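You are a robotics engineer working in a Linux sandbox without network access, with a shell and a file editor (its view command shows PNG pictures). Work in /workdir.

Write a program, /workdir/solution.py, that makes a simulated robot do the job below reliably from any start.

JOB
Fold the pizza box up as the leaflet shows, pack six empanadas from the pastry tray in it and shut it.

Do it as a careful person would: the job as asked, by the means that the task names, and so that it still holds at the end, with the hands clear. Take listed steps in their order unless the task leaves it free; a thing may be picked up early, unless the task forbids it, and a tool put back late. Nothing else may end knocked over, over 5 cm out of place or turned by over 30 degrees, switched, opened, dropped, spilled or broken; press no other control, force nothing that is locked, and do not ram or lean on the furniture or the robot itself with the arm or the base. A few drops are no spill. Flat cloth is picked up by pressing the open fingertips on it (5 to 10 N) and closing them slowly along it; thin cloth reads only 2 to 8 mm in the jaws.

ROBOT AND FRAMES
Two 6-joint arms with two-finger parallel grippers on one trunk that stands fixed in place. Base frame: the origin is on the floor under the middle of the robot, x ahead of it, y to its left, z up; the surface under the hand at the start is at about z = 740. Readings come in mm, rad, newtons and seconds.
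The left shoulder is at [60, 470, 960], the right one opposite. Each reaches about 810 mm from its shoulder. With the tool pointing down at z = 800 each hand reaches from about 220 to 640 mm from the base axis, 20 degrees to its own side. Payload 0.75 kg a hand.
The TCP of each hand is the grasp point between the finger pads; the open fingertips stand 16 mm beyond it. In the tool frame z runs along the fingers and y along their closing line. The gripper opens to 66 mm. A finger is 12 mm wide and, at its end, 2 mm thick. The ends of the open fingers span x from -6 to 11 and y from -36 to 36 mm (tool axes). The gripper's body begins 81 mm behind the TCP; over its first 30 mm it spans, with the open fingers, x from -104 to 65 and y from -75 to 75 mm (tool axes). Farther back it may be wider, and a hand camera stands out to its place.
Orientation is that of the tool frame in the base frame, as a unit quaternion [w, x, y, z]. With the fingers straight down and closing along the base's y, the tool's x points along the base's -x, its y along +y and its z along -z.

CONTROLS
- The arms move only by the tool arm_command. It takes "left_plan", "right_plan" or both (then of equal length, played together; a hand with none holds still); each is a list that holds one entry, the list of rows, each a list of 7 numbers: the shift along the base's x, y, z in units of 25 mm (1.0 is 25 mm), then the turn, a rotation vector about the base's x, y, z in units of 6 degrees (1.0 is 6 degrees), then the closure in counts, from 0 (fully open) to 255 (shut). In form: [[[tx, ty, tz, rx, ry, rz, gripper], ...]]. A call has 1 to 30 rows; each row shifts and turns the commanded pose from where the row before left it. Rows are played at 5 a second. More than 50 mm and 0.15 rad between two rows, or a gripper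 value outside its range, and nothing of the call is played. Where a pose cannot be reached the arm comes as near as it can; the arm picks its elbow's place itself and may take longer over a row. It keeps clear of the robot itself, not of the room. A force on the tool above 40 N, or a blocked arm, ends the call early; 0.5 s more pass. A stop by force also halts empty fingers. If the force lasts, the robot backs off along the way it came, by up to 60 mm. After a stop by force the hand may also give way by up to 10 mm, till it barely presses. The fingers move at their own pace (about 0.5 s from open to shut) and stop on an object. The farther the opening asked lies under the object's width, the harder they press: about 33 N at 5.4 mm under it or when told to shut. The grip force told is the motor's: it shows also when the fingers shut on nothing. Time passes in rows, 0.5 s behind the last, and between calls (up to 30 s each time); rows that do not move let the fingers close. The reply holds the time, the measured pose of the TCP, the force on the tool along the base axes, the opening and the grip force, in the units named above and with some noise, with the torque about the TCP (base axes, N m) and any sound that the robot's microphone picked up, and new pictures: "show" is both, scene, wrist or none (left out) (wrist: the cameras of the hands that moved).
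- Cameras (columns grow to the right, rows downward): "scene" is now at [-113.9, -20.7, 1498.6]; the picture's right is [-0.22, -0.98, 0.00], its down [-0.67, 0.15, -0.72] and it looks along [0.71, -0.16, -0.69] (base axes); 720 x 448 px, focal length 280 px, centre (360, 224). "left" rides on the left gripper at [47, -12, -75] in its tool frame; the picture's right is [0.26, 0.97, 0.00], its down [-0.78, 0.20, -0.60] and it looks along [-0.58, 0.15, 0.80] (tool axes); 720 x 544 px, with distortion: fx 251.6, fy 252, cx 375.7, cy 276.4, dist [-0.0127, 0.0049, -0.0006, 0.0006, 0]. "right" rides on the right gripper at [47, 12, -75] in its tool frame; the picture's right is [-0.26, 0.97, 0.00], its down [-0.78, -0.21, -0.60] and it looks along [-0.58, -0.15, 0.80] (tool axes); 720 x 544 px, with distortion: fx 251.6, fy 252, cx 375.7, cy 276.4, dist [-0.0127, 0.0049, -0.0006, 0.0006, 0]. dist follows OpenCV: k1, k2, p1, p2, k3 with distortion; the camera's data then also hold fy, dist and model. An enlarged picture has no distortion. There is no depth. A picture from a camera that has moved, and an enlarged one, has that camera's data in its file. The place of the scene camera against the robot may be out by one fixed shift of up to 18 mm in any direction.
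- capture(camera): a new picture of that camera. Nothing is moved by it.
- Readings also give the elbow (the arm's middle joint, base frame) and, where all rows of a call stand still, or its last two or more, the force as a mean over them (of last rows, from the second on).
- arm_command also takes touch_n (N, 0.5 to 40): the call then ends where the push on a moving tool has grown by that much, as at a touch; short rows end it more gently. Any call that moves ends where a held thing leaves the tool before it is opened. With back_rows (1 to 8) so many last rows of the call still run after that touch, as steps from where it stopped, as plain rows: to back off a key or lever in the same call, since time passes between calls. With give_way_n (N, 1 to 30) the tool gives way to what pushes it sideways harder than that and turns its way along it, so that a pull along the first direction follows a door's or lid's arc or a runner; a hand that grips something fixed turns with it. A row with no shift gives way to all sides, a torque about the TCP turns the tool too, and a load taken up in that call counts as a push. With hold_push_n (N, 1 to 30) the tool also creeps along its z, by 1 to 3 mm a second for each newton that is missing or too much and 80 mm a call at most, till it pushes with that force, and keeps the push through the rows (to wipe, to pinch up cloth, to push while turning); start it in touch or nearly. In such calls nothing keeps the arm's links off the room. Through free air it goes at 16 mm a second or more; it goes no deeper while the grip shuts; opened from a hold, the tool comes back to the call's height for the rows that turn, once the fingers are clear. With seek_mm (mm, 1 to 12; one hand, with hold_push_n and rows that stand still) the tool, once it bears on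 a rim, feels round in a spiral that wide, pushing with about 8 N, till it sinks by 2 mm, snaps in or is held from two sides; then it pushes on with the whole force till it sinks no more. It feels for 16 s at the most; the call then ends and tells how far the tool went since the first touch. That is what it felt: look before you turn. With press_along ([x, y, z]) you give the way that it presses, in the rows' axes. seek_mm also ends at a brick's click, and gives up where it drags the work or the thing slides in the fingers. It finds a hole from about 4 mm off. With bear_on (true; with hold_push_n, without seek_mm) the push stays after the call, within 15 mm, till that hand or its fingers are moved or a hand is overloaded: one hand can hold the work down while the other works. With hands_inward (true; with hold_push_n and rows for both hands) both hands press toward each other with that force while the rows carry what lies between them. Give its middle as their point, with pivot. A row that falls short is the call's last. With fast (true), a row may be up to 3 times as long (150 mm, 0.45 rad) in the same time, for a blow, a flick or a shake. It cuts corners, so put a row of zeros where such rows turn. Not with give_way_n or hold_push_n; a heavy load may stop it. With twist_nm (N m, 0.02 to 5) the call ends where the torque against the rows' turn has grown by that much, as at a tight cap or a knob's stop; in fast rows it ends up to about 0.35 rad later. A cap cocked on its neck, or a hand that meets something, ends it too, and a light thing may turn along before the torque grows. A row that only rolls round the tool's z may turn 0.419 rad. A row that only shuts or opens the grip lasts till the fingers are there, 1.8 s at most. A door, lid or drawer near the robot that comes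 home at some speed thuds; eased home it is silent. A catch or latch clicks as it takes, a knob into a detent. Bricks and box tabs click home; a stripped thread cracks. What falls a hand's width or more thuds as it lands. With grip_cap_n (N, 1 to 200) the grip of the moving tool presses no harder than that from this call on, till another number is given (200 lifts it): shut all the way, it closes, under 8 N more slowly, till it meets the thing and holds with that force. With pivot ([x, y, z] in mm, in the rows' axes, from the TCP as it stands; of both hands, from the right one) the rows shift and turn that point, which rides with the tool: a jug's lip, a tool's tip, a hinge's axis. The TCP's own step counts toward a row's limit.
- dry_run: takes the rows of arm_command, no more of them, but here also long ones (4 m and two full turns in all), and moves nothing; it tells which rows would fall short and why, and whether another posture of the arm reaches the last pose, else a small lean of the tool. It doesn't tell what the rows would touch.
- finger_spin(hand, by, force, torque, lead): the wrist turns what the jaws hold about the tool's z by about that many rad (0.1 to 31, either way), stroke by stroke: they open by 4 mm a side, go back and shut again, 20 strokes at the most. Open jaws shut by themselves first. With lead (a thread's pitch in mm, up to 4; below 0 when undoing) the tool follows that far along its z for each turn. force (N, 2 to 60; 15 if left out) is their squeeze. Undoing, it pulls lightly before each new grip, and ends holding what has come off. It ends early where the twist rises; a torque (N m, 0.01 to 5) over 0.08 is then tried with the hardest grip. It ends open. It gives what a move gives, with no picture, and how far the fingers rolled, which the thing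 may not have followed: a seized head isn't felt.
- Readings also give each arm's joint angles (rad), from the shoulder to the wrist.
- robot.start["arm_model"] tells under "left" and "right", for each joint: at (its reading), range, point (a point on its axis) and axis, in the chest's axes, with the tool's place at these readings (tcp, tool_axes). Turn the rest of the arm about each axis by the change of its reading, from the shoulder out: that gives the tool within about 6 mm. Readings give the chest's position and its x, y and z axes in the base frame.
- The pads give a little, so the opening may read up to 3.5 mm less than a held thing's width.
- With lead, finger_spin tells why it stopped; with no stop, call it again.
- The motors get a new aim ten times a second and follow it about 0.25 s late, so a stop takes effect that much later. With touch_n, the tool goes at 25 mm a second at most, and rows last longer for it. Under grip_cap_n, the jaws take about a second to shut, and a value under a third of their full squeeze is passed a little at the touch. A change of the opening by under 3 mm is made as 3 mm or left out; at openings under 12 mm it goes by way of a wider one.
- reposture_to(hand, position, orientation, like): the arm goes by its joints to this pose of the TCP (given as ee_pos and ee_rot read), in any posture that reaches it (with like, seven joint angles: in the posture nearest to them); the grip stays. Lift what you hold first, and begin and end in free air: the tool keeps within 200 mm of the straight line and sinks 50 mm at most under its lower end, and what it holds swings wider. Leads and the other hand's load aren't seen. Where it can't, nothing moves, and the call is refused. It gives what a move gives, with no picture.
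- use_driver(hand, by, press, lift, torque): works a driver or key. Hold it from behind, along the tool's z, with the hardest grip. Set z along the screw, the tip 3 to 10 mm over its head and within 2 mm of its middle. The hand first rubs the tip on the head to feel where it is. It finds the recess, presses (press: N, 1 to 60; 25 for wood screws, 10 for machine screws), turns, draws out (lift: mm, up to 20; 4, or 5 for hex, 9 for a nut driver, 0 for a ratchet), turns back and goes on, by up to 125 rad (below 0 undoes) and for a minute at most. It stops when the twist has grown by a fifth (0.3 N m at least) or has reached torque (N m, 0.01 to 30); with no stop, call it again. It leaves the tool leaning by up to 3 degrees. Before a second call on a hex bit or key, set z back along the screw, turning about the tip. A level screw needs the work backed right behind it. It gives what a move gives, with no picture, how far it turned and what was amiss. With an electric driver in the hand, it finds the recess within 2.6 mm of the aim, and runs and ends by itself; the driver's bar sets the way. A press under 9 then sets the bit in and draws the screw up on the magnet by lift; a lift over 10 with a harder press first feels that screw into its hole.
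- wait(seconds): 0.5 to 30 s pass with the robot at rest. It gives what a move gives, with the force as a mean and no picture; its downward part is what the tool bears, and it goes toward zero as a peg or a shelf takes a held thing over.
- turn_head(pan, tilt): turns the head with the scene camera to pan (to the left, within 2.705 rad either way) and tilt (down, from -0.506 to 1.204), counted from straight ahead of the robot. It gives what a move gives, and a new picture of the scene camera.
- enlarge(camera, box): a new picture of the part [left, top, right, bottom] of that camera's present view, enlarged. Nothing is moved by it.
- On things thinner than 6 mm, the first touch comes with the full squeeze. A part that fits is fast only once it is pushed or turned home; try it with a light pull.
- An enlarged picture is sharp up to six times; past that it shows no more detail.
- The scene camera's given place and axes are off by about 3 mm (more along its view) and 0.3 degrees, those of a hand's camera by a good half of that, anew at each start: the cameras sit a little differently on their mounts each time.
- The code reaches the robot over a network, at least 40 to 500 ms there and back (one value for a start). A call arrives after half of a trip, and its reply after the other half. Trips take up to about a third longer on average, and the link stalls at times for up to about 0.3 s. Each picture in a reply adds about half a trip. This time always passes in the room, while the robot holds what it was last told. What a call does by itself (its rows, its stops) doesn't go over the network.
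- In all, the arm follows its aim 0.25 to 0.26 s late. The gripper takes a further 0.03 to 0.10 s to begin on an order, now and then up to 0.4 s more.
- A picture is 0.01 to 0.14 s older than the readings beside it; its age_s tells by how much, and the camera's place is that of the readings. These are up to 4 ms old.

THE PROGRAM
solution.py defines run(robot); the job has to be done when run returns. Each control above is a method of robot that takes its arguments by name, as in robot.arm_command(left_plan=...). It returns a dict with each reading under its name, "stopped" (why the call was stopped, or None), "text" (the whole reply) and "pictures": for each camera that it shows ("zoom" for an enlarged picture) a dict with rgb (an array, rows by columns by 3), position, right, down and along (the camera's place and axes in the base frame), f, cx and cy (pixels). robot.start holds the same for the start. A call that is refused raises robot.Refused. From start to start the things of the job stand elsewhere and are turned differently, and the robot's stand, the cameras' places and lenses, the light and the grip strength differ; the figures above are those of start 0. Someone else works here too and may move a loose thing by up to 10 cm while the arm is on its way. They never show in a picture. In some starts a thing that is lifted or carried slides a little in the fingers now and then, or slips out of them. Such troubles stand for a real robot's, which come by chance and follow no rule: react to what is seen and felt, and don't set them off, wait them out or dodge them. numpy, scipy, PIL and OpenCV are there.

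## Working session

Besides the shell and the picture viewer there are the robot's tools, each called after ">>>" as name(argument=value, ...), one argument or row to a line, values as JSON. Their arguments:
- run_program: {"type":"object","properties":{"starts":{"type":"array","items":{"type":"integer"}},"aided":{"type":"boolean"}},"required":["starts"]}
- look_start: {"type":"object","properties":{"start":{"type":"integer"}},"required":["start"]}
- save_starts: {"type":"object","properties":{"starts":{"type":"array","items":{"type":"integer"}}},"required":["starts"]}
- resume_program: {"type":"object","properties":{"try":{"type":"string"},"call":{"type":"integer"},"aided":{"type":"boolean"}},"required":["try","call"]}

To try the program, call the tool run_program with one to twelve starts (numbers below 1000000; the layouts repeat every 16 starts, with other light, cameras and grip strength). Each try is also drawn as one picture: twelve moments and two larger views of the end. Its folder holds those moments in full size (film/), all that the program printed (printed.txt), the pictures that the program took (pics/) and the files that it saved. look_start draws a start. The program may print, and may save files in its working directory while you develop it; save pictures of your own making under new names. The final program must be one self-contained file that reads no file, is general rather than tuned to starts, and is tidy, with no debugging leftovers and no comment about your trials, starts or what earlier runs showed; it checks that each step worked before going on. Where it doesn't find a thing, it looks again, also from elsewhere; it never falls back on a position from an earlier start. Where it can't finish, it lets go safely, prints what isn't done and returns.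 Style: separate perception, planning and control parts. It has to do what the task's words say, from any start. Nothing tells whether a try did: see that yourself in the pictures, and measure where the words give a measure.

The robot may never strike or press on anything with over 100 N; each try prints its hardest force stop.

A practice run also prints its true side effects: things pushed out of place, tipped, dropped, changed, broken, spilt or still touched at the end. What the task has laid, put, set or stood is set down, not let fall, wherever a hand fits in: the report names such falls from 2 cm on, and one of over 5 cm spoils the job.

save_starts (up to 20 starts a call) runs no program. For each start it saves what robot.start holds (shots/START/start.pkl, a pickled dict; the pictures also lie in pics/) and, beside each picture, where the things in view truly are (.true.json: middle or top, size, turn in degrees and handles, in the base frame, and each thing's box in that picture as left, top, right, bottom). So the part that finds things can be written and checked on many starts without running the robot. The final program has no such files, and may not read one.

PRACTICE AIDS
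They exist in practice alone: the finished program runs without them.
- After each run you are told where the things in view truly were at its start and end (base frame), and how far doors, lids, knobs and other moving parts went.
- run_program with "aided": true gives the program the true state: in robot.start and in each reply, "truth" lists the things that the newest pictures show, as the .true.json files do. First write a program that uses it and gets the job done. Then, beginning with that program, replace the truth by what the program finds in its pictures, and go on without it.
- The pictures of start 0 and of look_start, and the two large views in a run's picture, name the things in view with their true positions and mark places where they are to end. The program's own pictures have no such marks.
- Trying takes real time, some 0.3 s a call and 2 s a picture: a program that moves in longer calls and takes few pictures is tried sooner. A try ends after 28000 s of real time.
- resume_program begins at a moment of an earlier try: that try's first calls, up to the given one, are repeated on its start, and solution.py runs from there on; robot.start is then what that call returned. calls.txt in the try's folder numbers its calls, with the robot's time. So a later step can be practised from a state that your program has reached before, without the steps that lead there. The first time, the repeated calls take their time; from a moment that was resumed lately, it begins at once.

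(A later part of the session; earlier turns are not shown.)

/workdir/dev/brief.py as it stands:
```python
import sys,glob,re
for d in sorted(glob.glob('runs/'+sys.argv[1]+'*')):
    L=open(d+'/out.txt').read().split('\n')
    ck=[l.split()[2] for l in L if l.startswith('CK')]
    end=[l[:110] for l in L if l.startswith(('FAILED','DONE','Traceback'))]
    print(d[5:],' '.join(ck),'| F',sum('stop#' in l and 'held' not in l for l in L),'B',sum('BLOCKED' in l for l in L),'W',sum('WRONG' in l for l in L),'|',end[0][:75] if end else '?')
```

>>> run_program(
  starts=[76,77,78,79,80,82,83,84,85,86,87,88],
  aided=true,
)

```text
start 76: the program ran to its end; ended at 2416 s after 1237 calls; force stops 0; side effects: none; picture: runs/109_start76/film.png
truly, at the start (base frame, mm): pizza box middle [320.0, -305.0, 741.0], turned -171.0 degrees; empanada middle [403.0, 53.0, 758.0], turned -94.0 degrees; pizza box inside top [320.0, -307.0, 743.0], turned -171.0 degrees; empanada middle [320.0, 170.0, 758.0], turned -92.0 degrees; empanada middle [237.0, 54.0, 758.0], turned -93.0 degrees; empanada middle [320.0, 54.0, 758.0], turned -87.0 degrees; empanada middle [237.0, 170.0, 758.0], turned -86.0 degrees; empanada middle [403.0, 169.0, 758.0], turned -88.0 degrees; pastry tray middle [321.0, 112.0, 746.0], turned -90.0 degrees; pizza box front wall middle [298.0, -171.0, 741.0], turned to -0.0 degrees (shut 90.0, open 0.0); pizza box wall top middle [293.0, -143.0, 741.0], turned to -0.0 degrees (shut 90.0, open 0.0); pizza box inner wall middle [289.0, -116.0, 741.0], turned to 0.0 degrees (shut 90.0, open 0.0); pizza box left front ear middle [446.0, -145.0, 741.0], turned to 0.0 degrees (shut 90.0, open 0.0); pizza box right front ear middle [148.0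, -194.0, 741.0], turned to 0.0 degrees (shut 90.0, open 0.0); pizza box left side middle [469.0, -281.0, 741.0], turned to 0.0 degrees (shut 90.0, open 0.0); pizza box right side middle [171.0, -330.0, 741.0], turned to 0.0 degrees (shut 90.0, open 0.0)
truly, at the end (base frame, mm): pizza box middle [426.0, -202.0, 741.0], turned 178.0 degrees; empanada middle [470.0, -210.0, 757.0], turned 180.0 degrees; empanada middle [371.0, -204.0, 757.0], turned 0.0 degrees; empanada middle [475.0, -146.0, 757.0], turned 177.0 degrees; empanada middle [371.0, -141.0, 757.0], turned 176.0 degrees
truly, parts that move: pizza box front wall turns from 90 (shut) to 0 (open) degrees: -0 at the start, -0.1 to 90.6 on the way, 89.5 at the end; pizza box wall top turns from 90 (shut) to 0 (open) degrees: -0 at the start, -0 to 97.9 on the way, 81 at the end; pizza box inner wall turns from 90 (shut) to 0 (open) degrees: 0 at the start, 0 to 109.3 on the way, 98.1 at the end; pizza box left front ear turns from 90 (shut) to 0 (open) degrees: 0 at the start, -13.3 to 147.3 on the way, 89.6 at the end; pizza box right front ear turns from 90 (shut) to 0 (open) degrees: 0 at the start, -27.9 to 148.3 on the way, 89.6 at the end; pizza box left side turns from 90 (shut) to 0 (open) degrees: 0 at the start, 0 to 140.9 on the way, 88.7 at the end; pizza box right side turns from 90 (shut) to 0 (open) degrees: 0 at the start, 0 to 146.5 on the way, 88.7 at the end; pizza box lid turns from 90 (shut) to 0 (open) degrees: 0 at the start, -2.8 to 93.3 on the way, 93.3 at the end

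start 77: the program ran to its end; ended at 2259 s after 1083 calls; force stops 0; side effects: none; picture: runs/109_start77/film.png
truly, at the start (base frame, mm): pizza box middle [311.0, -311.0, 741.0], turned -176.0 degrees; empanada middle [258.0, 29.0, 758.0], turned -90.0 degrees; pizza box inside top [311.0, -313.0, 743.0], turned -176.0 degrees; empanada middle [423.0, 37.0, 758.0], turned -91.0 degrees; empanada middle [341.0, 33.0, 758.0], turned -84.0 degrees; empanada middle [335.0, 149.0, 758.0], turned -89.0 degrees; empanada middle [418.0, 153.0, 758.0], turned -85.0 degrees; empanada middle [252.0, 145.0, 758.0], turned -83.0 degrees; pizza box front wall middle [302.0, -175.0, 741.0], turned to -0.0 degrees (shut 90.0, open 0.0); pizza box wall top middle [300.0, -147.0, 741.0], turned to -0.0 degrees (shut 90.0, open 0.0); pizza box inner wall middle [298.0, -120.0, 741.0], turned to 0.0 degrees (shut 90.0, open 0.0); pizza box left front ear middle [452.0, -164.0, 741.0], turned to 0.0 degrees (shut 90.0, open 0.0); pizza box left side middle [462.0, -301.0, 741.0], turned to 0.0 degrees (shut 90.0, open 0.0); pastry tray middle [338.0, 91.0, 746.0], turned -87.0 degrees; pizza box right side middle [160.0, -322.0, 741.0], turned to 0.0 degrees (shut 90.0, open 0.0); pizza box back wall middle [321.0, -447.0, 741.0], turned to -0.0 degrees (shut 90.0, open 0.0)
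truly, at the end (base frame, mm): pizza box middle [420.0, -208.0, 741.0], turned 179.0 degrees; empanada middle [470.0, -214.0, 757.0], turned 0.0 degrees; empanada middle [374.0, -212.0, 757.0], turned 0.0 degrees; empanada middle [470.0, -151.0, 757.0], turned 179.0 degrees; empanada middle [369.0, -149.0, 757.0], turned 179.0 degrees
truly, parts that move: pizza box front wall turns from 90 (shut) to 0 (open) degrees: -0 at the start, -0.1 to 90.7 on the way, 89.5 at the end; pizza box wall top turns from 90 (shut) to 0 (open) degrees: -0 at the start, -0 to 112.8 on the way, 82.3 at the end; pizza box inner wall turns from 90 (shut) to 0 (open) degrees: 0 at the start, -0.1 to 109.2 on the way, 96.8 at the end; pizza box left front ear turns from 90 (shut) to 0 (open) degrees: 0 at the start, -22.2 to 148.5 on the way, 89.6 at the end; pizza box left side turns from 90 (shut) to 0 (open) degrees: 0 at the start, 0 to 144.1 on the way, 90.5 at the end; pizza box right side turns from 90 (shut) to 0 (open) degrees: 0 at the start, 0 to 145.7 on the way, 90 at the end; pizza box back wall turns from 90 (shut) to 0 (open) degrees: -0 at the start, -0.2 to 91.2 on the way, 87.6 at the end; pizza box lid flap turns from 90 (shut) to 0 (open) degrees: 0 at the start, 0 to 109.7 on the way, 85.6 at the end

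start 78: the program ran to its end; ended at 3024 s after 1351 calls; force stops 3, the hardest at 42 N; side effects: none; picture: runs/109_start78/film.png
truly, at the start (base frame, mm): pizza box middle [383.0, -276.0, 741.0], turned 173.0 degrees; empanada middle [395.0, 81.0, 758.0], turned -105.0 degrees; pizza box inside top [383.0, -278.0, 743.0], turned 173.0 degrees; empanada middle [255.0, 228.0, 758.0], turned -97.0 degrees; empanada middle [337.0, 211.0, 758.0], turned -103.0 degrees; empanada middle [232.0, 114.0, 758.0], turned -104.0 degrees; empanada middle [314.0, 98.0, 758.0], turned -98.0 degrees; empanada middle [418.0, 195.0, 758.0], turned -99.0 degrees; pizza box front wall middle [399.0, -141.0, 741.0], turned to -0.0 degrees (shut 90.0, open 0.0); pizza box wall top middle [402.0, -113.0, 741.0], turned to -0.0 degrees (shut 90.0, open 0.0); pizza box inner wall middle [406.0, -86.0, 741.0], turned to 0.0 degrees (shut 90.0, open 0.0); pizza box right front ear middle [249.0, -122.0, 741.0], turned to 0.0 degrees (shut 90.0, open 0.0); pizza box left front ear middle [549.0, -157.0, 741.0], turned to 0.0 degrees (shut 90.0, open 0.0); pizza box right side middle [233.0, -259.0, 741.0], turned to 0.0 degrees (shut 90.0, open 0.0); pizza box left side middle [534.0, -294.0, 741.0], turned to 0.0 degrees (shut 90.0, open 0.0); pastry tray middle [326.0, 154.0, 746.0], turned -101.0 degrees
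truly, at the end (base frame, mm): pizza box middle [421.0, -219.0, 741.0], turned -178.0 degrees; empanada middle [471.0, -159.0, 757.0], turned -177.0 degrees; empanada middle [363.0, -161.0, 757.0], turned -177.0 degrees
truly, parts that move: pizza box front wall turns from 90 (shut) to 0 (open) degrees: -0 at the start, -0.1 to 91.2 on the way, 89.5 at the end; pizza box wall top turns from 90 (shut) to 0 (open) degrees: -0 at the start, -0 to 96.8 on the way, 81.8 at the end; pizza box inner wall turns from 90 (shut) to 0 (open) degrees: 0 at the start, -1.1 to 109.2 on the way, 97.3 at the end; pizza box right front ear turns from 90 (shut) to 0 (open) degrees: 0 at the start, -19.1 to 148.7 on the way, 89.6 at the end; pizza box left front ear turns from 90 (shut) to 0 (open) degrees: 0 at the start, -11.6 to 148.6 on the way, 89.6 at the end; pizza box right side turns from 90 (shut) to 0 (open) degrees: 0 at the start, 0 to 142.9 on the way, 89.5 at the end; pizza box left side turns from 90 (shut) to 0 (open) degrees: 0 at the start, 0 to 140.1 on the way, 88.8 at the end; pizza box left lid wing turns from 90 (shut) to 0 (open) degrees: 0 at the start, 0 to 160.6 on the way, 95.8 at the end

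start 79: the program ran to its end; ended at 2561 s after 1226 calls; force stops 0; side effects: none; picture: runs/109_start79/film.png
truly, at the start (base frame, mm): pizza box middle [368.0, -260.0, 741.0], turned 168.0 degrees; empanada middle [444.0, 197.0, 758.0], turned -95.0 degrees; pizza box inside top [368.0, -261.0, 743.0], turned 168.0 degrees; empanada middle [347.0, 92.0, 758.0], turned -94.0 degrees; empanada middle [361.0, 207.0, 758.0], turned -99.0 degrees; empanada middle [279.0, 218.0, 758.0], turned -93.0 degrees; empanada middle [429.0, 82.0, 758.0], turned -101.0 degrees; empanada middle [264.0, 103.0, 758.0], turned -100.0 degrees; pastry tray middle [354.0, 150.0, 746.0], turned -97.0 degrees; pizza box right front ear middle [249.0, -93.0, 741.0], turned to 0.0 degrees (shut 90.0, open 0.0); pizza box inner wall middle [408.0, -72.0, 741.0], turned to 0.0 degrees (shut 90.0, open 0.0); pizza box right side middle [220.0, -228.0, 741.0], turned to 0.0 degrees (shut 90.0, open 0.0); pizza box front wall middle [397.0, -126.0, 741.0], turned to -0.0 degrees (shut 90.0, open 0.0); pizza box wall top middle [402.0, -99.0, 741.0], turned to -0.0 degrees (shut 90.0, open 0.0); pizza box right back ear middle [192.0, -361.0, 741.0], turned to 0.0 degrees (shut 90.0, open 0.0); pizza box left front ear middle [544.0, -157.0, 741.0], turned to 0.0 degrees (shut 90.0, open 0.0)
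truly, at the end (base frame, mm): pizza box middle [406.0, -210.0, 741.0], turned -179.0 degrees; empanada middle [454.0, -151.0, 757.0], turned 180.0 degrees; empanada middle [353.0, -151.0, 757.0], turned -179.0 degrees
truly, parts that move: pizza box right front ear turns from 90 (shut) to 0 (open) degrees: 0 at the start, -22.8 to 147.8 on the way, 89.6 at the end; pizza box inner wall turns from 90 (shut) to 0 (open) degrees: 0 at the start, -1.1 to 108.8 on the way, 97.6 at the end; pizza box right side turns from 90 (shut) to 0 (open) degrees: 0 at the start, 0 to 144.2 on the way, 88.7 at the end; pizza box front wall turns from 90 (shut) to 0 (open) degrees: -0 at the start, -0.1 to 90.5 on the way, 89.5 at the end; pizza box wall top turns from 90 (shut) to 0 (open) degrees: -0 at the start, -0 to 107.4 on the way, 81.5 at the end; pizza box right back ear turns from 90 (shut) to 0 (open) degrees: 0 at the start, -22.8 to 152.5 on the way, 97.2 at the end; pizza box left front ear turns from 90 (shut) to 0 (open) degrees: 0 at the start, -20.1 to 148 on the way, 89.6 at the end; pizza box left lid wing turns from 90 (shut) to 0 (open) degrees: 0 at the start, 0 to 161.9 on the way, 94.8 at the end

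start 80: the program ran to its end; ended at 2325 s after 1186 calls; force stops 1, the hardest at 40 N; side effects: none; picture: runs/109_start80/film.png
truly, at the start (base frame, mm): pizza box middle [445.0, -273.0, 741.0], turned -159.0 degrees; empanada middle [450.0, 221.0, 758.0], turned -95.0 degrees; pizza box inside top [445.0, -274.0, 743.0], turned -159.0 degrees; empanada middle [360.0, 110.0, 758.0], turned -96.0 degrees; empanada middle [443.0, 105.0, 758.0], turned -90.0 degrees; empanada middle [367.0, 226.0, 758.0], turned -89.0 degrees; empanada middle [526.0, 100.0, 758.0], turned -97.0 degrees; empanada middle [533.0, 216.0, 758.0], turned -91.0 degrees; pizza box inner wall middle [375.0, -95.0, 741.0], turned to 0.0 degrees (shut 90.0, open 0.0); pizza box wall top middle [385.0, -120.0, 741.0], turned to -0.0 degrees (shut 90.0, open 0.0); pizza box front wall middle [395.0, -146.0, 741.0], turned to -0.0 degrees (shut 90.0, open 0.0); pizza box right front ear middle [254.0, -200.0, 741.0], turned to 0.0 degrees (shut 90.0, open 0.0); pastry tray middle [447.0, 163.0, 746.0], turned -93.0 degrees; pizza box left front ear middle [535.0, -90.0, 741.0], turned to 0.0 degrees (shut 90.0, open 0.0); pizza box right side middle [304.0, -328.0, 741.0], turned to 0.0 degrees (shut 90.0, open 0.0); pizza box left side middle [586.0, -218.0, 741.0], turned to 0.0 degrees (shut 90.0, open 0.0)
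truly, at the end (base frame, mm): pizza box middle [417.0, -203.0, 741.0], turned -173.0 degrees; empanada middle [364.0, -212.0, 757.0], turned 4.0 degrees; empanada middle [468.0, -139.0, 757.0], turned 9.0 degrees; empanada middle [365.0, -150.0, 757.0], turned 5.0 degrees
truly, parts that move: pizza box inner wall turns from 90 (shut) to 0 (open) degrees: 0 at the start, -1 to 108.7 on the way, 97.4 at the end; pizza box wall top turns from 90 (shut) to 0 (open) degrees: -0 at the start, -0 to 109.2 on the way, 81.7 at the end; pizza box front wall turns from 90 (shut) to 0 (open) degrees: -0 at the start, -0.1 to 90.8 on the way, 89.5 at the end; pizza box right front ear turns from 90 (shut) to 0 (open) degrees: 0 at the start, -29.3 to 147.7 on the way, 89.6 at the end; pizza box left front ear turns from 90 (shut) to 0 (open) degrees: 0 at the start, -20.5 to 148.6 on the way, 89.6 at the end; pizza box right side turns from 90 (shut) to 0 (open) degrees: 0 at the start, 0 to 145.6 on the way, 90.8 at the end; pizza box left side turns from 90 (shut) to 0 (open) degrees: 0 at the start, 0 to 143.4 on the way, 88.8 at the end; pizza box right lid wing turns from 90 (shut) to 0 (open) degrees: 0 at the start, 0 to 163.1 on the way, 95.8 at the end

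start 82: the program ran to its end; ended at 2683 s after 1234 calls; force stops 0; side effects: none; picture: runs/109_start82/film.png
truly, at the start (base frame, mm): pizza box middle [302.0, -255.0, 741.0], turned -176.0 degrees; empanada middle [484.0, 204.0, 758.0], turned 76.0 degrees; pizza box inside top [302.0, -256.0, 743.0], turned -176.0 degrees; empanada middle [298.0, 124.0, 758.0], turned 81.0 degrees; empanada middle [380.0, 107.0, 758.0], turned 77.0 degrees; empanada middle [461.0, 91.0, 758.0], turned 83.0 degrees; empanada middle [321.0, 237.0, 758.0], turned 75.0 degrees; empanada middle [403.0, 221.0, 758.0], turned 82.0 degrees; pastry tray middle [391.0, 164.0, 746.0], turned 79.0 degrees; pizza box front wall middle [292.0, -119.0, 741.0], turned to -0.0 degrees (shut 90.0, open 0.0); pizza box wall top middle [290.0, -91.0, 741.0], turned to -0.0 degrees (shut 90.0, open 0.0); pizza box inner wall middle [288.0, -64.0, 741.0], turned to 0.0 degrees (shut 90.0, open 0.0); pizza box left front ear middle [442.0, -106.0, 741.0], turned to 0.0 degrees (shut 90.0, open 0.0); pizza box left side middle [452.0, -243.0, 741.0], turned to 0.0 degrees (shut 90.0, open 0.0); pizza box back wall middle [312.0, -391.0, 741.0], turned to -0.0 degrees (shut 90.0, open 0.0); pizza box left back ear middle [462.0, -379.0, 741.0], turned to 0.0 degrees (shut 90.0, open 0.0)
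truly, at the end (base frame, mm): pizza box middle [411.0, -217.0, 741.0], turned -179.0 degrees; empanada middle [463.0, -158.0, 757.0], turned 3.0 degrees; empanada middle [356.0, -160.0, 757.0], turned 3.0 degrees
truly, parts that move: pizza box front wall turns from 90 (shut) to 0 (open) degrees: -0 at the start, -0.1 to 91.8 on the way, 89.5 at the end; pizza box wall top turns from 90 (shut) to 0 (open) degrees: -0 at the start, -0 to 103.1 on the way, 82.5 at the end; pizza box inner wall turns from 90 (shut) to 0 (open) degrees: 0 at the start, -1.1 to 109.1 on the way, 96.6 at the end; pizza box left front ear turns from 90 (shut) to 0 (open) degrees: 0 at the start, -20.5 to 149.5 on the way, 89.6 at the end; pizza box left side turns from 90 (shut) to 0 (open) degrees: 0 at the start, 0 to 143.2 on the way, 88.8 at the end; pizza box back wall turns from 90 (shut) to 0 (open) degrees: -0 at the start, -0.2 to 91.2 on the way, 87.7 at the end; pizza box left back ear turns from 90 (shut) to 0 (open) degrees: 0 at the start, -20.6 to 157.3 on the way, 100.7 at the end; pizza box left lid wing turns from 90 (shut) to 0 (open) degrees: 0 at the start, 0 to 161.5 on the way, 95.7 at the end

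start 83: the program ran to its end; ended at 2772 s after 1257 calls; force stops 1, the hardest at 43 N; side effects: none; picture: runs/109_start83/film.png
truly, at the start (base frame, mm): pizza box middle [447.0, -328.0, 741.0], turned -178.0 degrees; empanada middle [448.0, 58.0, 758.0], turned -75.0 degrees; pizza box inside top [447.0, -330.0, 743.0], turned -178.0 degrees; empanada middle [367.0, 41.0, 758.0], turned -81.0 degrees; empanada middle [529.0, 75.0, 758.0], turned -82.0 degrees; empanada middle [506.0, 189.0, 758.0], turned -76.0 degrees; empanada middle [343.0, 155.0, 758.0], turned -74.0 degrees; empanada middle [424.0, 172.0, 758.0], turned -80.0 degrees; pizza box right front ear middle [291.0, -197.0, 741.0], turned to 0.0 degrees (shut 90.0, open 0.0); pastry tray middle [437.0, 115.0, 746.0], turned -78.0 degrees; pizza box inner wall middle [439.0, -137.0, 741.0], turned to 0.0 degrees (shut 90.0, open 0.0); pizza box wall top middle [440.0, -164.0, 741.0], turned to -0.0 degrees (shut 90.0, open 0.0); pizza box front wall middle [442.0, -192.0, 741.0], turned to -0.0 degrees (shut 90.0, open 0.0); pizza box right side middle [296.0, -334.0, 741.0], turned to 0.0 degrees (shut 90.0, open 0.0); pizza box left front ear middle [592.0, -185.0, 741.0], turned to 0.0 degrees (shut 90.0, open 0.0); pizza box left side middle [598.0, -322.0, 741.0], turned to 0.0 degrees (shut 90.0, open 0.0)
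truly, at the end (base frame, mm): pizza box middle [417.0, -187.0, 741.0], turned 177.0 degrees; empanada middle [469.0, -131.0, 757.0], turned 176.0 degrees; empanada middle [366.0, -124.0, 757.0], turned 177.0 degrees
truly, parts that move: pizza box right front ear turns from 90 (shut) to 0 (open) degrees: 0 at the start, -22.7 to 148.9 on the way, 89.6 at the end; pizza box inner wall turns from 90 (shut) to 0 (open) degrees: 0 at the start, -1.1 to 108.5 on the way, 97 at the end; pizza box wall top turns from 90 (shut) to 0 (open) degrees: -0 at the start, -0 to 107.8 on the way, 82.1 at the end; pizza box front wall turns from 90 (shut) to 0 (open) degrees: -0 at the start, -0.1 to 90.9 on the way, 89.5 at the end; pizza box right side turns from 90 (shut) to 0 (open) degrees: 0 at the start, 0 to 144.2 on the way, 88.8 at the end; pizza box left front ear turns from 90 (shut) to 0 (open) degrees: 0 at the start, -23.8 to 148.4 on the way, 89.6 at the end; pizza box left side turns from 90 (shut) to 0 (open) degrees: 0 at the start, 0 to 145.9 on the way, 88.8 at the end; pizza box lid turns from 90 (shut) to 0 (open) degrees: 0 at the start, -2.8 to 93.9 on the way, 93.9 at the end

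start 84: the program ran to its end; ended at 2631 s after 1287 calls; force stops 0; side effects: none; picture: runs/109_start84/film.png
truly, at the start (base frame, mm): pizza box middle [472.0, -325.0, 741.0], turned -169.0 degrees; empanada middle [582.0, 160.0, 758.0], turned -93.0 degrees; pizza box inside top [473.0, -327.0, 743.0], turned -169.0 degrees; empanada middle [500.0, 168.0, 758.0], turned -97.0 degrees; empanada middle [406.0, 60.0, 758.0], turned -98.0 degrees; empanada middle [489.0, 52.0, 758.0], turned -92.0 degrees; empanada middle [571.0, 44.0, 758.0], turned -99.0 degrees; empanada middle [417.0, 175.0, 758.0], turned -91.0 degrees; pizza box right front ear middle [297.0, -220.0, 741.0], turned to 0.0 degrees (shut 90.0, open 0.0); pizza box inner wall middle [435.0, -138.0, 741.0], turned to 0.0 degrees (shut 90.0, open 0.0); pizza box wall top middle [440.0, -164.0, 741.0], turned to -0.0 degrees (shut 90.0, open 0.0); pizza box front wall middle [446.0, -192.0, 741.0], turned to -0.0 degrees (shut 90.0, open 0.0); pastry tray middle [495.0, 110.0, 746.0], turned -95.0 degrees; pizza box right side middle [324.0, -355.0, 741.0], turned to 0.0 degrees (shut 90.0, open 0.0); pizza box left front ear middle [594.0, -161.0, 741.0], turned to 0.0 degrees (shut 90.0, open 0.0)
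truly, at the end (base frame, mm): pizza box middle [413.0, -207.0, 741.0], turned 178.0 degrees; empanada middle [468.0, -155.0, 757.0], turned -3.0 degrees; empanada middle [369.0, -149.0, 757.0], turned -1.0 degrees
truly, parts that move: pizza box right front ear turns from 90 (shut) to 0 (open) degrees: 0 at the start, -27.4 to 148.4 on the way, 89.6 at the end; pizza box inner wall turns from 90 (shut) to 0 (open) degrees: 0 at the start, -1.1 to 109.1 on the way, 95.5 at the end; pizza box wall top turns from 90 (shut) to 0 (open) degrees: -0 at the start, -0 to 109.8 on the way, 83.6 at the end; pizza box front wall turns from 90 (shut) to 0 (open) degrees: -0 at the start, -0.1 to 90.8 on the way, 89.5 at the end; pizza box right side turns from 90 (shut) to 0 (open) degrees: 0 at the start, 0 to 145.9 on the way, 90.8 at the end; pizza box left front ear turns from 90 (shut) to 0 (open) degrees: 0 at the start, -21.4 to 148.3 on the way, 89.6 at the end; pizza box right lid wing turns from 90 (shut) to 0 (open) degrees: 0 at the start, 0 to 164.4 on the way, 96.6 at the end; pizza box right back ear turns from 90 (shut) to 0 (open) degrees: 0 at the start, -27.3 to 153.8 on the way, 103.1 at the end

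start 85: the program ran to its end; ended at 2141 s after 1028 calls; force stops 0; side effects: none; picture: runs/109_start85/film.png
truly, at the start (base frame, mm): pizza box middle [397.0, -354.0, 741.0], turned 180.0 degrees; empanada middle [448.0, -16.0, 758.0], turned -89.0 degrees; pizza box inside top [397.0, -356.0, 743.0], turned 180.0 degrees; empanada middle [531.0, -18.0, 758.0], turned -96.0 degrees; empanada middle [368.0, 102.0, 758.0], turned -88.0 degrees; empanada middle [365.0, -13.0, 758.0], turned -95.0 degrees; empanada middle [534.0, 98.0, 758.0], turned -90.0 degrees; empanada middle [451.0, 100.0, 758.0], turned -94.0 degrees; pastry tray middle [450.0, 42.0, 746.0], turned -92.0 degrees; pizza box front wall middle [397.0, -218.0, 741.0], turned to -0.0 degrees (shut 90.0, open 0.0); pizza box wall top middle [397.0, -190.0, 741.0], turned to -0.0 degrees (shut 90.0, open 0.0); pizza box inner wall middle [397.0, -163.0, 741.0], turned to 0.0 degrees (shut 90.0, open 0.0); pizza box right front ear middle [246.0, -216.0, 741.0], turned to 0.0 degrees (shut 90.0, open 0.0); pizza box right side middle [245.0, -354.0, 741.0], turned to 0.0 degrees (shut 90.0, open 0.0); pizza box left front ear middle [548.0, -217.0, 741.0], turned to 0.0 degrees (shut 90.0, open 0.0); pizza box left side middle [548.0, -355.0, 741.0], turned to 0.0 degrees (shut 90.0, open 0.0)
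truly, at the end (base frame, mm): pizza box middle [408.0, -224.0, 741.0], turned -178.0 degrees; empanada middle [456.0, -163.0, 757.0], turned -179.0 degrees; empanada middle [349.0, -166.0, 757.0], turned -178.0 degrees
truly, parts that move: pizza box front wall turns from 90 (shut) to 0 (open) degrees: -0 at the start, -0.1 to 90.5 on the way, 89.5 at the end; pizza box wall top turns from 90 (shut) to 0 (open) degrees: -0 at the start, -0 to 109 on the way, 82.8 at the end; pizza box inner wall turns from 90 (shut) to 0 (open) degrees: 0 at the start, -1.1 to 109.1 on the way, 96.3 at the end; pizza box right front ear turns from 90 (shut) to 0 (open) degrees: 0 at the start, -26.5 to 149.1 on the way, 89.6 at the end; pizza box right side turns from 90 (shut) to 0 (open) degrees: 0 at the start, 0 to 145.6 on the way, 88.8 at the end; pizza box left front ear turns from 90 (shut) to 0 (open) degrees: 0 at the start, -20.1 to 148.5 on the way, 89.6 at the end; pizza box left side turns from 90 (shut) to 0 (open) degrees: 0 at the start, 0 to 143.3 on the way, 88.8 at the end; pizza box lid flap turns from 90 (shut) to 0 (open) degrees: 0 at the start, 0 to 106.5 on the way, 85.7 at the end

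start 86: the program ran to its end; ended at 2352 s after 1120 calls; force stops 2, the hardest at 41 N; side effects: none; picture: runs/109_start86/film.png
truly, at the start (base frame, mm): pizza box middle [403.0, -372.0, 741.0], turned -178.0 degrees; empanada middle [327.0, -11.0, 758.0], turned -92.0 degrees; pizza box inside top [403.0, -374.0, 743.0], turned -178.0 degrees; empanada middle [421.0, 96.0, 758.0], turned -93.0 degrees; empanada middle [256.0, 112.0, 758.0], turned -91.0 degrees; empanada middle [410.0, -19.0, 758.0], turned -99.0 degrees; empanada middle [338.0, 104.0, 758.0], turned -97.0 degrees; empanada middle [245.0, -3.0, 758.0], turned -98.0 degrees; pastry tray middle [333.0, 46.0, 746.0], turned -95.0 degrees; pizza box front wall middle [398.0, -236.0, 741.0], turned to -0.0 degrees (shut 90.0, open 0.0); pizza box wall top middle [397.0, -208.0, 741.0], turned to -0.0 degrees (shut 90.0, open 0.0); pizza box right side middle [251.0, -378.0, 741.0], turned to 0.0 degrees (shut 90.0, open 0.0); pizza box right front ear middle [247.0, -240.0, 741.0], turned to 0.0 degrees (shut 90.0, open 0.0); pizza box inner wall middle [396.0, -181.0, 741.0], turned to 0.0 degrees (shut 90.0, open 0.0); pizza box back wall middle [407.0, -508.0, 741.0], turned to -0.0 degrees (shut 90.0, open 0.0); pizza box left side middle [554.0, -367.0, 741.0], turned to 0.0 degrees (shut 90.0, open 0.0)
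truly, at the end (base frame, mm): pizza box middle [414.0, -223.0, 741.0], turned -179.0 degrees; empanada middle [462.0, -227.0, 757.0], turned 178.0 degrees; empanada middle [365.0, -230.0, 757.0], turned 4.0 degrees; empanada middle [461.0, -165.0, 757.0], turned -179.0 degrees; empanada middle [359.0, -167.0, 757.0], turned -178.0 degrees
truly, parts that move: pizza box front wall turns from 90 (shut) to 0 (open) degrees: -0 at the start, -0.1 to 91.3 on the way, 89.5 at the end; pizza box wall top turns from 90 (shut) to 0 (open) degrees: -0 at the start, -0 to 97.8 on the way, 81.6 at the end; pizza box right side turns from 90 (shut) to 0 (open) degrees: 0 at the start, 0 to 146 on the way, 88.7 at the end; pizza box right front ear turns from 90 (shut) to 0 (open) degrees: 0 at the start, -27.6 to 148.5 on the way, 89.6 at the end; pizza box inner wall turns from 90 (shut) to 0 (open) degrees: 0 at the start, -0.1 to 108.8 on the way, 97.4 at the end; pizza box back wall turns from 90 (shut) to 0 (open) degrees: -0 at the start, -0.3 to 91 on the way, 87.6 at the end; pizza box left side turns from 90 (shut) to 0 (open) degrees: 0 at the start, 0 to 143.4 on the way, 88.7 at the end; pizza box right lid wing turns from 90 (shut) to 0 (open) degrees: 0 at the start, 0 to 161.2 on the way, 96.5 at the end

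start 87: the program ran to its end; ended at 2854 s after 1391 calls; force stops 8, the hardest at 50 N; side effects: none; picture: runs/109_start87/film.png
truly, at the start (base frame, mm): pizza box middle [409.0, -211.0, 741.0], turned 172.0 degrees; empanada middle [394.0, 256.0, 758.0], turned -90.0 degrees; pizza box inside top [409.0, -213.0, 743.0], turned 172.0 degrees; empanada middle [481.0, 143.0, 758.0], turned -92.0 degrees; empanada middle [476.0, 259.0, 758.0], turned -86.0 degrees; empanada middle [398.0, 140.0, 758.0], turned -85.0 degrees; empanada middle [315.0, 137.0, 758.0], turned -91.0 degrees; empanada middle [311.0, 253.0, 758.0], turned -84.0 degrees; pizza box right front ear middle [278.0, -55.0, 741.0], turned to 0.0 degrees (shut 90.0, open 0.0); pizza box right side middle [259.0, -191.0, 741.0], turned to 0.0 degrees (shut 90.0, open 0.0); pizza box front wall middle [427.0, -76.0, 741.0], turned to -0.0 degrees (shut 90.0, open 0.0); pizza box wall top middle [431.0, -48.0, 741.0], turned to -0.0 degrees (shut 90.0, open 0.0); pizza box inner wall middle [434.0, -21.0, 741.0], turned to 0.0 degrees (shut 90.0, open 0.0); pastry tray middle [396.0, 198.0, 746.0], turned -88.0 degrees; pizza box right back ear middle [241.0, -326.0, 741.0], turned to 0.0 degrees (shut 90.0, open 0.0); pizza box left front ear middle [577.0, -95.0, 741.0], turned to 0.0 degrees (shut 90.0, open 0.0)
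truly, at the end (base frame, mm): pizza box middle [411.0, -188.0, 741.0], turned 177.0 degrees; empanada middle [467.0, -135.0, 757.0], turned -3.0 degrees; empanada middle [366.0, -127.0, 757.0], turned -5.0 degrees
truly, parts that move: pizza box right front ear turns from 90 (shut) to 0 (open) degrees: 0 at the start, -14 to 147.7 on the way, 89.6 at the end; pizza box right side turns from 90 (shut) to 0 (open) degrees: 0 at the start, 0 to 141.2 on the way, 88.7 at the end; pizza box front wall turns from 90 (shut) to 0 (open) degrees: -0 at the start, -0.1 to 91.2 on the way, 89.5 at the end; pizza box wall top turns from 90 (shut) to 0 (open) degrees: -0 at the start, -0 to 102.4 on the way, 81.1 at the end; pizza box inner wall turns from 90 (shut) to 0 (open) degrees: 0 at the start, -1 to 109.2 on the way, 98 at the end; pizza box right back ear turns from 90 (shut) to 0 (open) degrees: 0 at the start, -13.9 to 154.2 on the way, 89.8 at the end; pizza box left front ear turns from 90 (shut) to 0 (open) degrees: 0 at the start, -16.2 to 148.2 on the way, 89.6 at the end; pizza box lid turns from 90 (shut) to 0 (open) degrees: 0 at the start, -2.8 to 94.1 on the way, 94.1 at the end

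start 88: the program ran to its end; ended at 2296 s after 1041 calls; force stops 0; side effects: none; picture: runs/109_start88/film.png
truly, at the start (base frame, mm): pizza box middle [361.0, -353.0, 741.0], turned -178.0 degrees; empanada middle [468.0, 103.0, 758.0], turned -85.0 degrees; pizza box inside top [361.0, -354.0, 743.0], turned -178.0 degrees; empanada middle [392.0, -17.0, 758.0], turned -84.0 degrees; empanada middle [303.0, 94.0, 758.0], turned -83.0 degrees; empanada middle [385.0, 98.0, 758.0], turned -89.0 degrees; empanada middle [475.0, -13.0, 758.0], turned -91.0 degrees; empanada middle [309.0, -22.0, 758.0], turned -90.0 degrees; pastry tray middle [389.0, 41.0, 746.0], turned -87.0 degrees; pizza box inner wall middle [354.0, -161.0, 741.0], turned to 0.0 degrees (shut 90.0, open 0.0); pizza box wall top middle [355.0, -189.0, 741.0], turned to -0.0 degrees (shut 90.0, open 0.0); pizza box front wall middle [356.0, -217.0, 741.0], turned to -0.0 degrees (shut 90.0, open 0.0); pizza box right front ear middle [205.0, -221.0, 741.0], turned to 0.0 degrees (shut 90.0, open 0.0); pizza box left front ear middle [507.0, -210.0, 741.0], turned to 0.0 degrees (shut 90.0, open 0.0); pizza box right side middle [210.0, -358.0, 741.0], turned to 0.0 degrees (shut 90.0, open 0.0); pizza box left side middle [512.0, -347.0, 741.0], turned to 0.0 degrees (shut 90.0, open 0.0)
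truly, at the end (base frame, mm): pizza box middle [411.0, -198.0, 741.0], turned -179.0 degrees; empanada middle [460.0, -143.0, 757.0], turned -176.0 degrees; empanada middle [356.0, -139.0, 757.0], turned 179.0 degrees
truly, parts that move: pizza box inner wall turns from 90 (shut) to 0 (open) degrees: 0 at the start, -0.1 to 109.3 on the way, 97.5 at the end; pizza box wall top turns from 90 (shut) to 0 (open) degrees: -0 at the start, -0 to 96.2 on the way, 81.6 at the end; pizza box front wall turns from 90 (shut) to 0 (open) degrees: -0 at the start, -0 to 92 on the way, 89.5 at the end; pizza box right front ear turns from 90 (shut) to 0 (open) degrees: 0 at the start, -30 to 148.5 on the way, 89.6 at the end; pizza box left front ear turns from 90 (shut) to 0 (open) degrees: 0 at the start, -11.3 to 148.2 on the way, 89.6 at the end; pizza box right side turns from 90 (shut) to 0 (open) degrees: 0 at the start, 0 to 147.2 on the way, 89.5 at the end; pizza box left side turns from 90 (shut) to 0 (open) degrees: 0 at the start, 0 to 140 on the way, 88.8 at the end; pizza box lid turns from 90 (shut) to 0 (open) degrees: 0 at the start, -2.9 to 93.7 on the way, 93.7 at the end
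```

```bash
cd /workdir; python3 dev/brief.py $(ls runs | tail -1 | cut -c1-3)
```

```text
109_start76 40 208 268 358 469 590 687 1182 1235 | F 0 B 0 W 9 | DONE ([(46, -70, 17, 1, 0), (-58, -62, 17, 0, 0), (45, -6, 17, 2, 0), (-55,
109_start77 40 221 282 381 506 612 704 1028 1081 | F 0 B 0 W 10 | DONE ([(49, -65, 17, -2, 0), (-56, -63, 17, -2, 0), (50, -5, 17, 1, 0), (-4
109_start78 40 266 327 439 620 732 846 1297 1349 | F 3 B 0 W 19 | DONE ([(48, -58, 17, -1, 0), (-52, -55, 17, 0, 0), (50, -4, 17, 2, 0), (-53
109_start79 40 228 296 408 517 618 737 1170 1224 | F 0 B 0 W 8 | DONE ([(49, -62, 17, -1, 0), (-52, -61, 17, 0, 0), (53, -3, 17, 1, 0), (-54
109_start80 40 179 241 342 466 580 668 1132 1184 | F 1 B 0 W 9 | DONE ([(49, -60, 17, 1, 0), (-49, -57, 17, 0, 0), (49, -6, 17, -6, 0), (-54
109_start82 40 202 263 375 557 678 786 1178 1232 | F 0 B 0 W 13 | DONE ([(50, -58, 17, 1, 0), (-50, -58, 17, 0, 0), (54, -4, 17, 3, 0), (-54,
109_start83 40 194 256 373 556 655 752 1203 1255 | F 1 B 0 W 10 | DONE ([(46, -64, 17, 0, 0), (-60, -63, 17, -1, 0), (54, -9, 17, 9, 0), (-54
109_start84 39 167 229 361 480 581 690 1232 1285 | F 0 B 0 W 8 | DONE ([(55, -63, 17, 0, 0), (-49, -65, 17, 0, 0), (46, -10, 17, -10, 0), (-
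109_start85 38 146 207 317 448 545 659 972 1026 | F 0 B 0 W 7 | DONE ([(44, -62, 17, -4, 0), (-51, -60, 17, -1, 0), (53, -4, 17, 0, 0), (-4
109_start86 38 158 219 326 509 615 723 1064 1118 | F 2 B 1 W 9 | DONE ([(53, -64, 17, 4, 0), (-53, -58, 17, 0, 0), (48, -5, 17, -2, 0), (-49
109_start87 40 290 352 464 650 771 876 1337 1389 | F 8 B 0 W 16 | DONE ([(56, -64, 17, 1, 0), (-53, -63, 17, 0, 0), (54, -7, 17, -2, 0), (-51
109_start88 39 193 254 355 468 578 693 985 1039 | F 0 B 0 W 14 | DONE ([(49, -68, 17, -4, 0), (-53, -68, 17, 1, 0), (55, -10, 17, 7, 0), (-5
```

```bash
cd /workdir && wc -l src/*.py && cat dev/build.sh && grep '^CK8' runs/*109*/out.txt | head -30; ls runs | tail -14
```

```text
   76 src/10_geometry.py
  134 src/20_box.py
  272 src/30_view.py
  114 src/40_things.py
   65 src/45_eyes.py
  352 src/50_arm.py
  444 src/60_plan.py
  619 src/70_job.py
 2076 total
#!/bin/bash
# build.sh final | build.sh dev [last] [resume]
cd /workdir; cat src/[0-9]*.py > /tmp/sol.py
if [ "$1" = final ]; then cp /tmp/sol.py solution.py; else
( cat /tmp/sol.py; cat dev/wrap.py; echo "LAST=${2:-9}; RESUME='$3'"; [ -n "$4" ] && cat $4 ) > solution.py; fi
python3 -m py_compile solution.py
runs/109_start76/out.txt:CK8 call 1235 t 2416 real 2926 bw=88 fbe=100 ffe=90 fs=89 fw=96 f=87 fw=90 iw=98 l=93 nbe=92 nfe=90 ns=89 nw=95 wt=81 [ 425.7 -202.    -2.3]
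runs/109_start77/out.txt:CK8 call 1081 t 2259 real 2732 bw=88 fbe=102 ffe=90 fs=90 fw=96 f=86 fw=90 iw=97 l=94 nbe=92 nfe=90 ns=90 nw=97 wt=82 [ 420.3 -207.7   -1.3]
runs/109_start78/out.txt:CK8 call 1349 t 3023 real 3547 bw=88 fbe=98 ffe=90 fs=89 fw=96 f=86 fw=90 iw=97 l=94 nbe=98 nfe=90 ns=90 nw=96 wt=82 [ 421.3 -218.8    2.3]
runs/109_start79/out.txt:CK8 call 1224 t 2560 real 3078 bw=88 fbe=97 ffe=90 fs=89 fw=95 f=86 fw=90 iw=98 l=94 nbe=97 nfe=90 ns=89 nw=95 wt=82 [ 406.  -210.3    0.5]
runs/109_start80/out.txt:CK8 call 1184 t 2324 real 2833 bw=88 fbe=100 ffe=90 fs=89 fw=95 f=86 fw=90 iw=97 l=94 nbe=106 nfe=90 ns=91 nw=96 wt=82 [ 417.  -203.     6.7]
runs/109_start82/out.txt:CK8 call 1232 t 2682 real 3184 bw=88 fbe=101 ffe=90 fs=89 fw=96 f=86 fw=90 iw=97 l=94 nbe=101 nfe=90 ns=89 nw=96 wt=82 [ 411.  -217.3    1. ]
runs/109_start83/out.txt:CK8 call 1255 t 2771 real 3254 bw=88 fbe=99 ffe=90 fs=89 fw=96 f=86 fw=90 iw=97 l=94 nbe=91 nfe=90 ns=89 nw=95 wt=82 [ 417.3 -186.7   -2.8]
runs/109_start84/out.txt:CK8 call 1285 t 2630 real 3049 bw=88 fbe=90 ffe=90 fs=90 fw=96 f=86 fw=90 iw=96 l=94 nbe=103 nfe=90 ns=91 nw=97 wt=84 [ 412.7 -207.3   -1.8]
runs/109_start85/out.txt:CK8 call 1026 t 2140 real 2649 bw=88 fbe=100 ffe=90 fs=89 fw=96 f=86 fw=90 iw=96 l=94 nbe=97 nfe=90 ns=89 nw=96 wt=83 [ 408.  -223.7    2.1]
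runs/109_start86/out.txt:CK8 call 1118 t 2352 real 2875 bw=88 fbe=100 ffe=90 fs=89 fw=93 f=86 fw=90 iw=97 l=94 nbe=103 nfe=90 ns=89 nw=96 wt=82 [ 414.3 -223.     0.8]
runs/109_start87/out.txt:CK8 call 1389 t 2854 real 3392 bw=88 fbe=99 ffe=90 fs=89 fw=95 f=86 fw=90 iw=98 l=94 nbe=90 nfe=90 ns=89 nw=95 wt=81 [ 411.3 -187.7   -3.3]
runs/109_start88/out.txt:CK8 call 1039 t 2295 real 2816 bw=88 fbe=99 ffe=90 fs=89 fw=97 f=86 fw=90 iw=98 l=94 nbe=105 nfe=90 ns=90 nw=97 wt=82 [ 411.  -198.3    1. ]
107_start72
108_start72
109_start76
109_start77
109_start78
109_start79
109_start80
109_start82
109_start83
109_start84
109_start85
109_start86
109_start87
109_start88
```

```bash
cd /workdir && bash dev/build.sh final && awk 'length>105{print FILENAME": "FNR": "length}' solution.py | head -30; python3 -m pyflakes solution.py 2>&1 | head; wc solution.py
```

```text
python3.13: No module named pyflakes
 2076 12237 99138 solution.py
```

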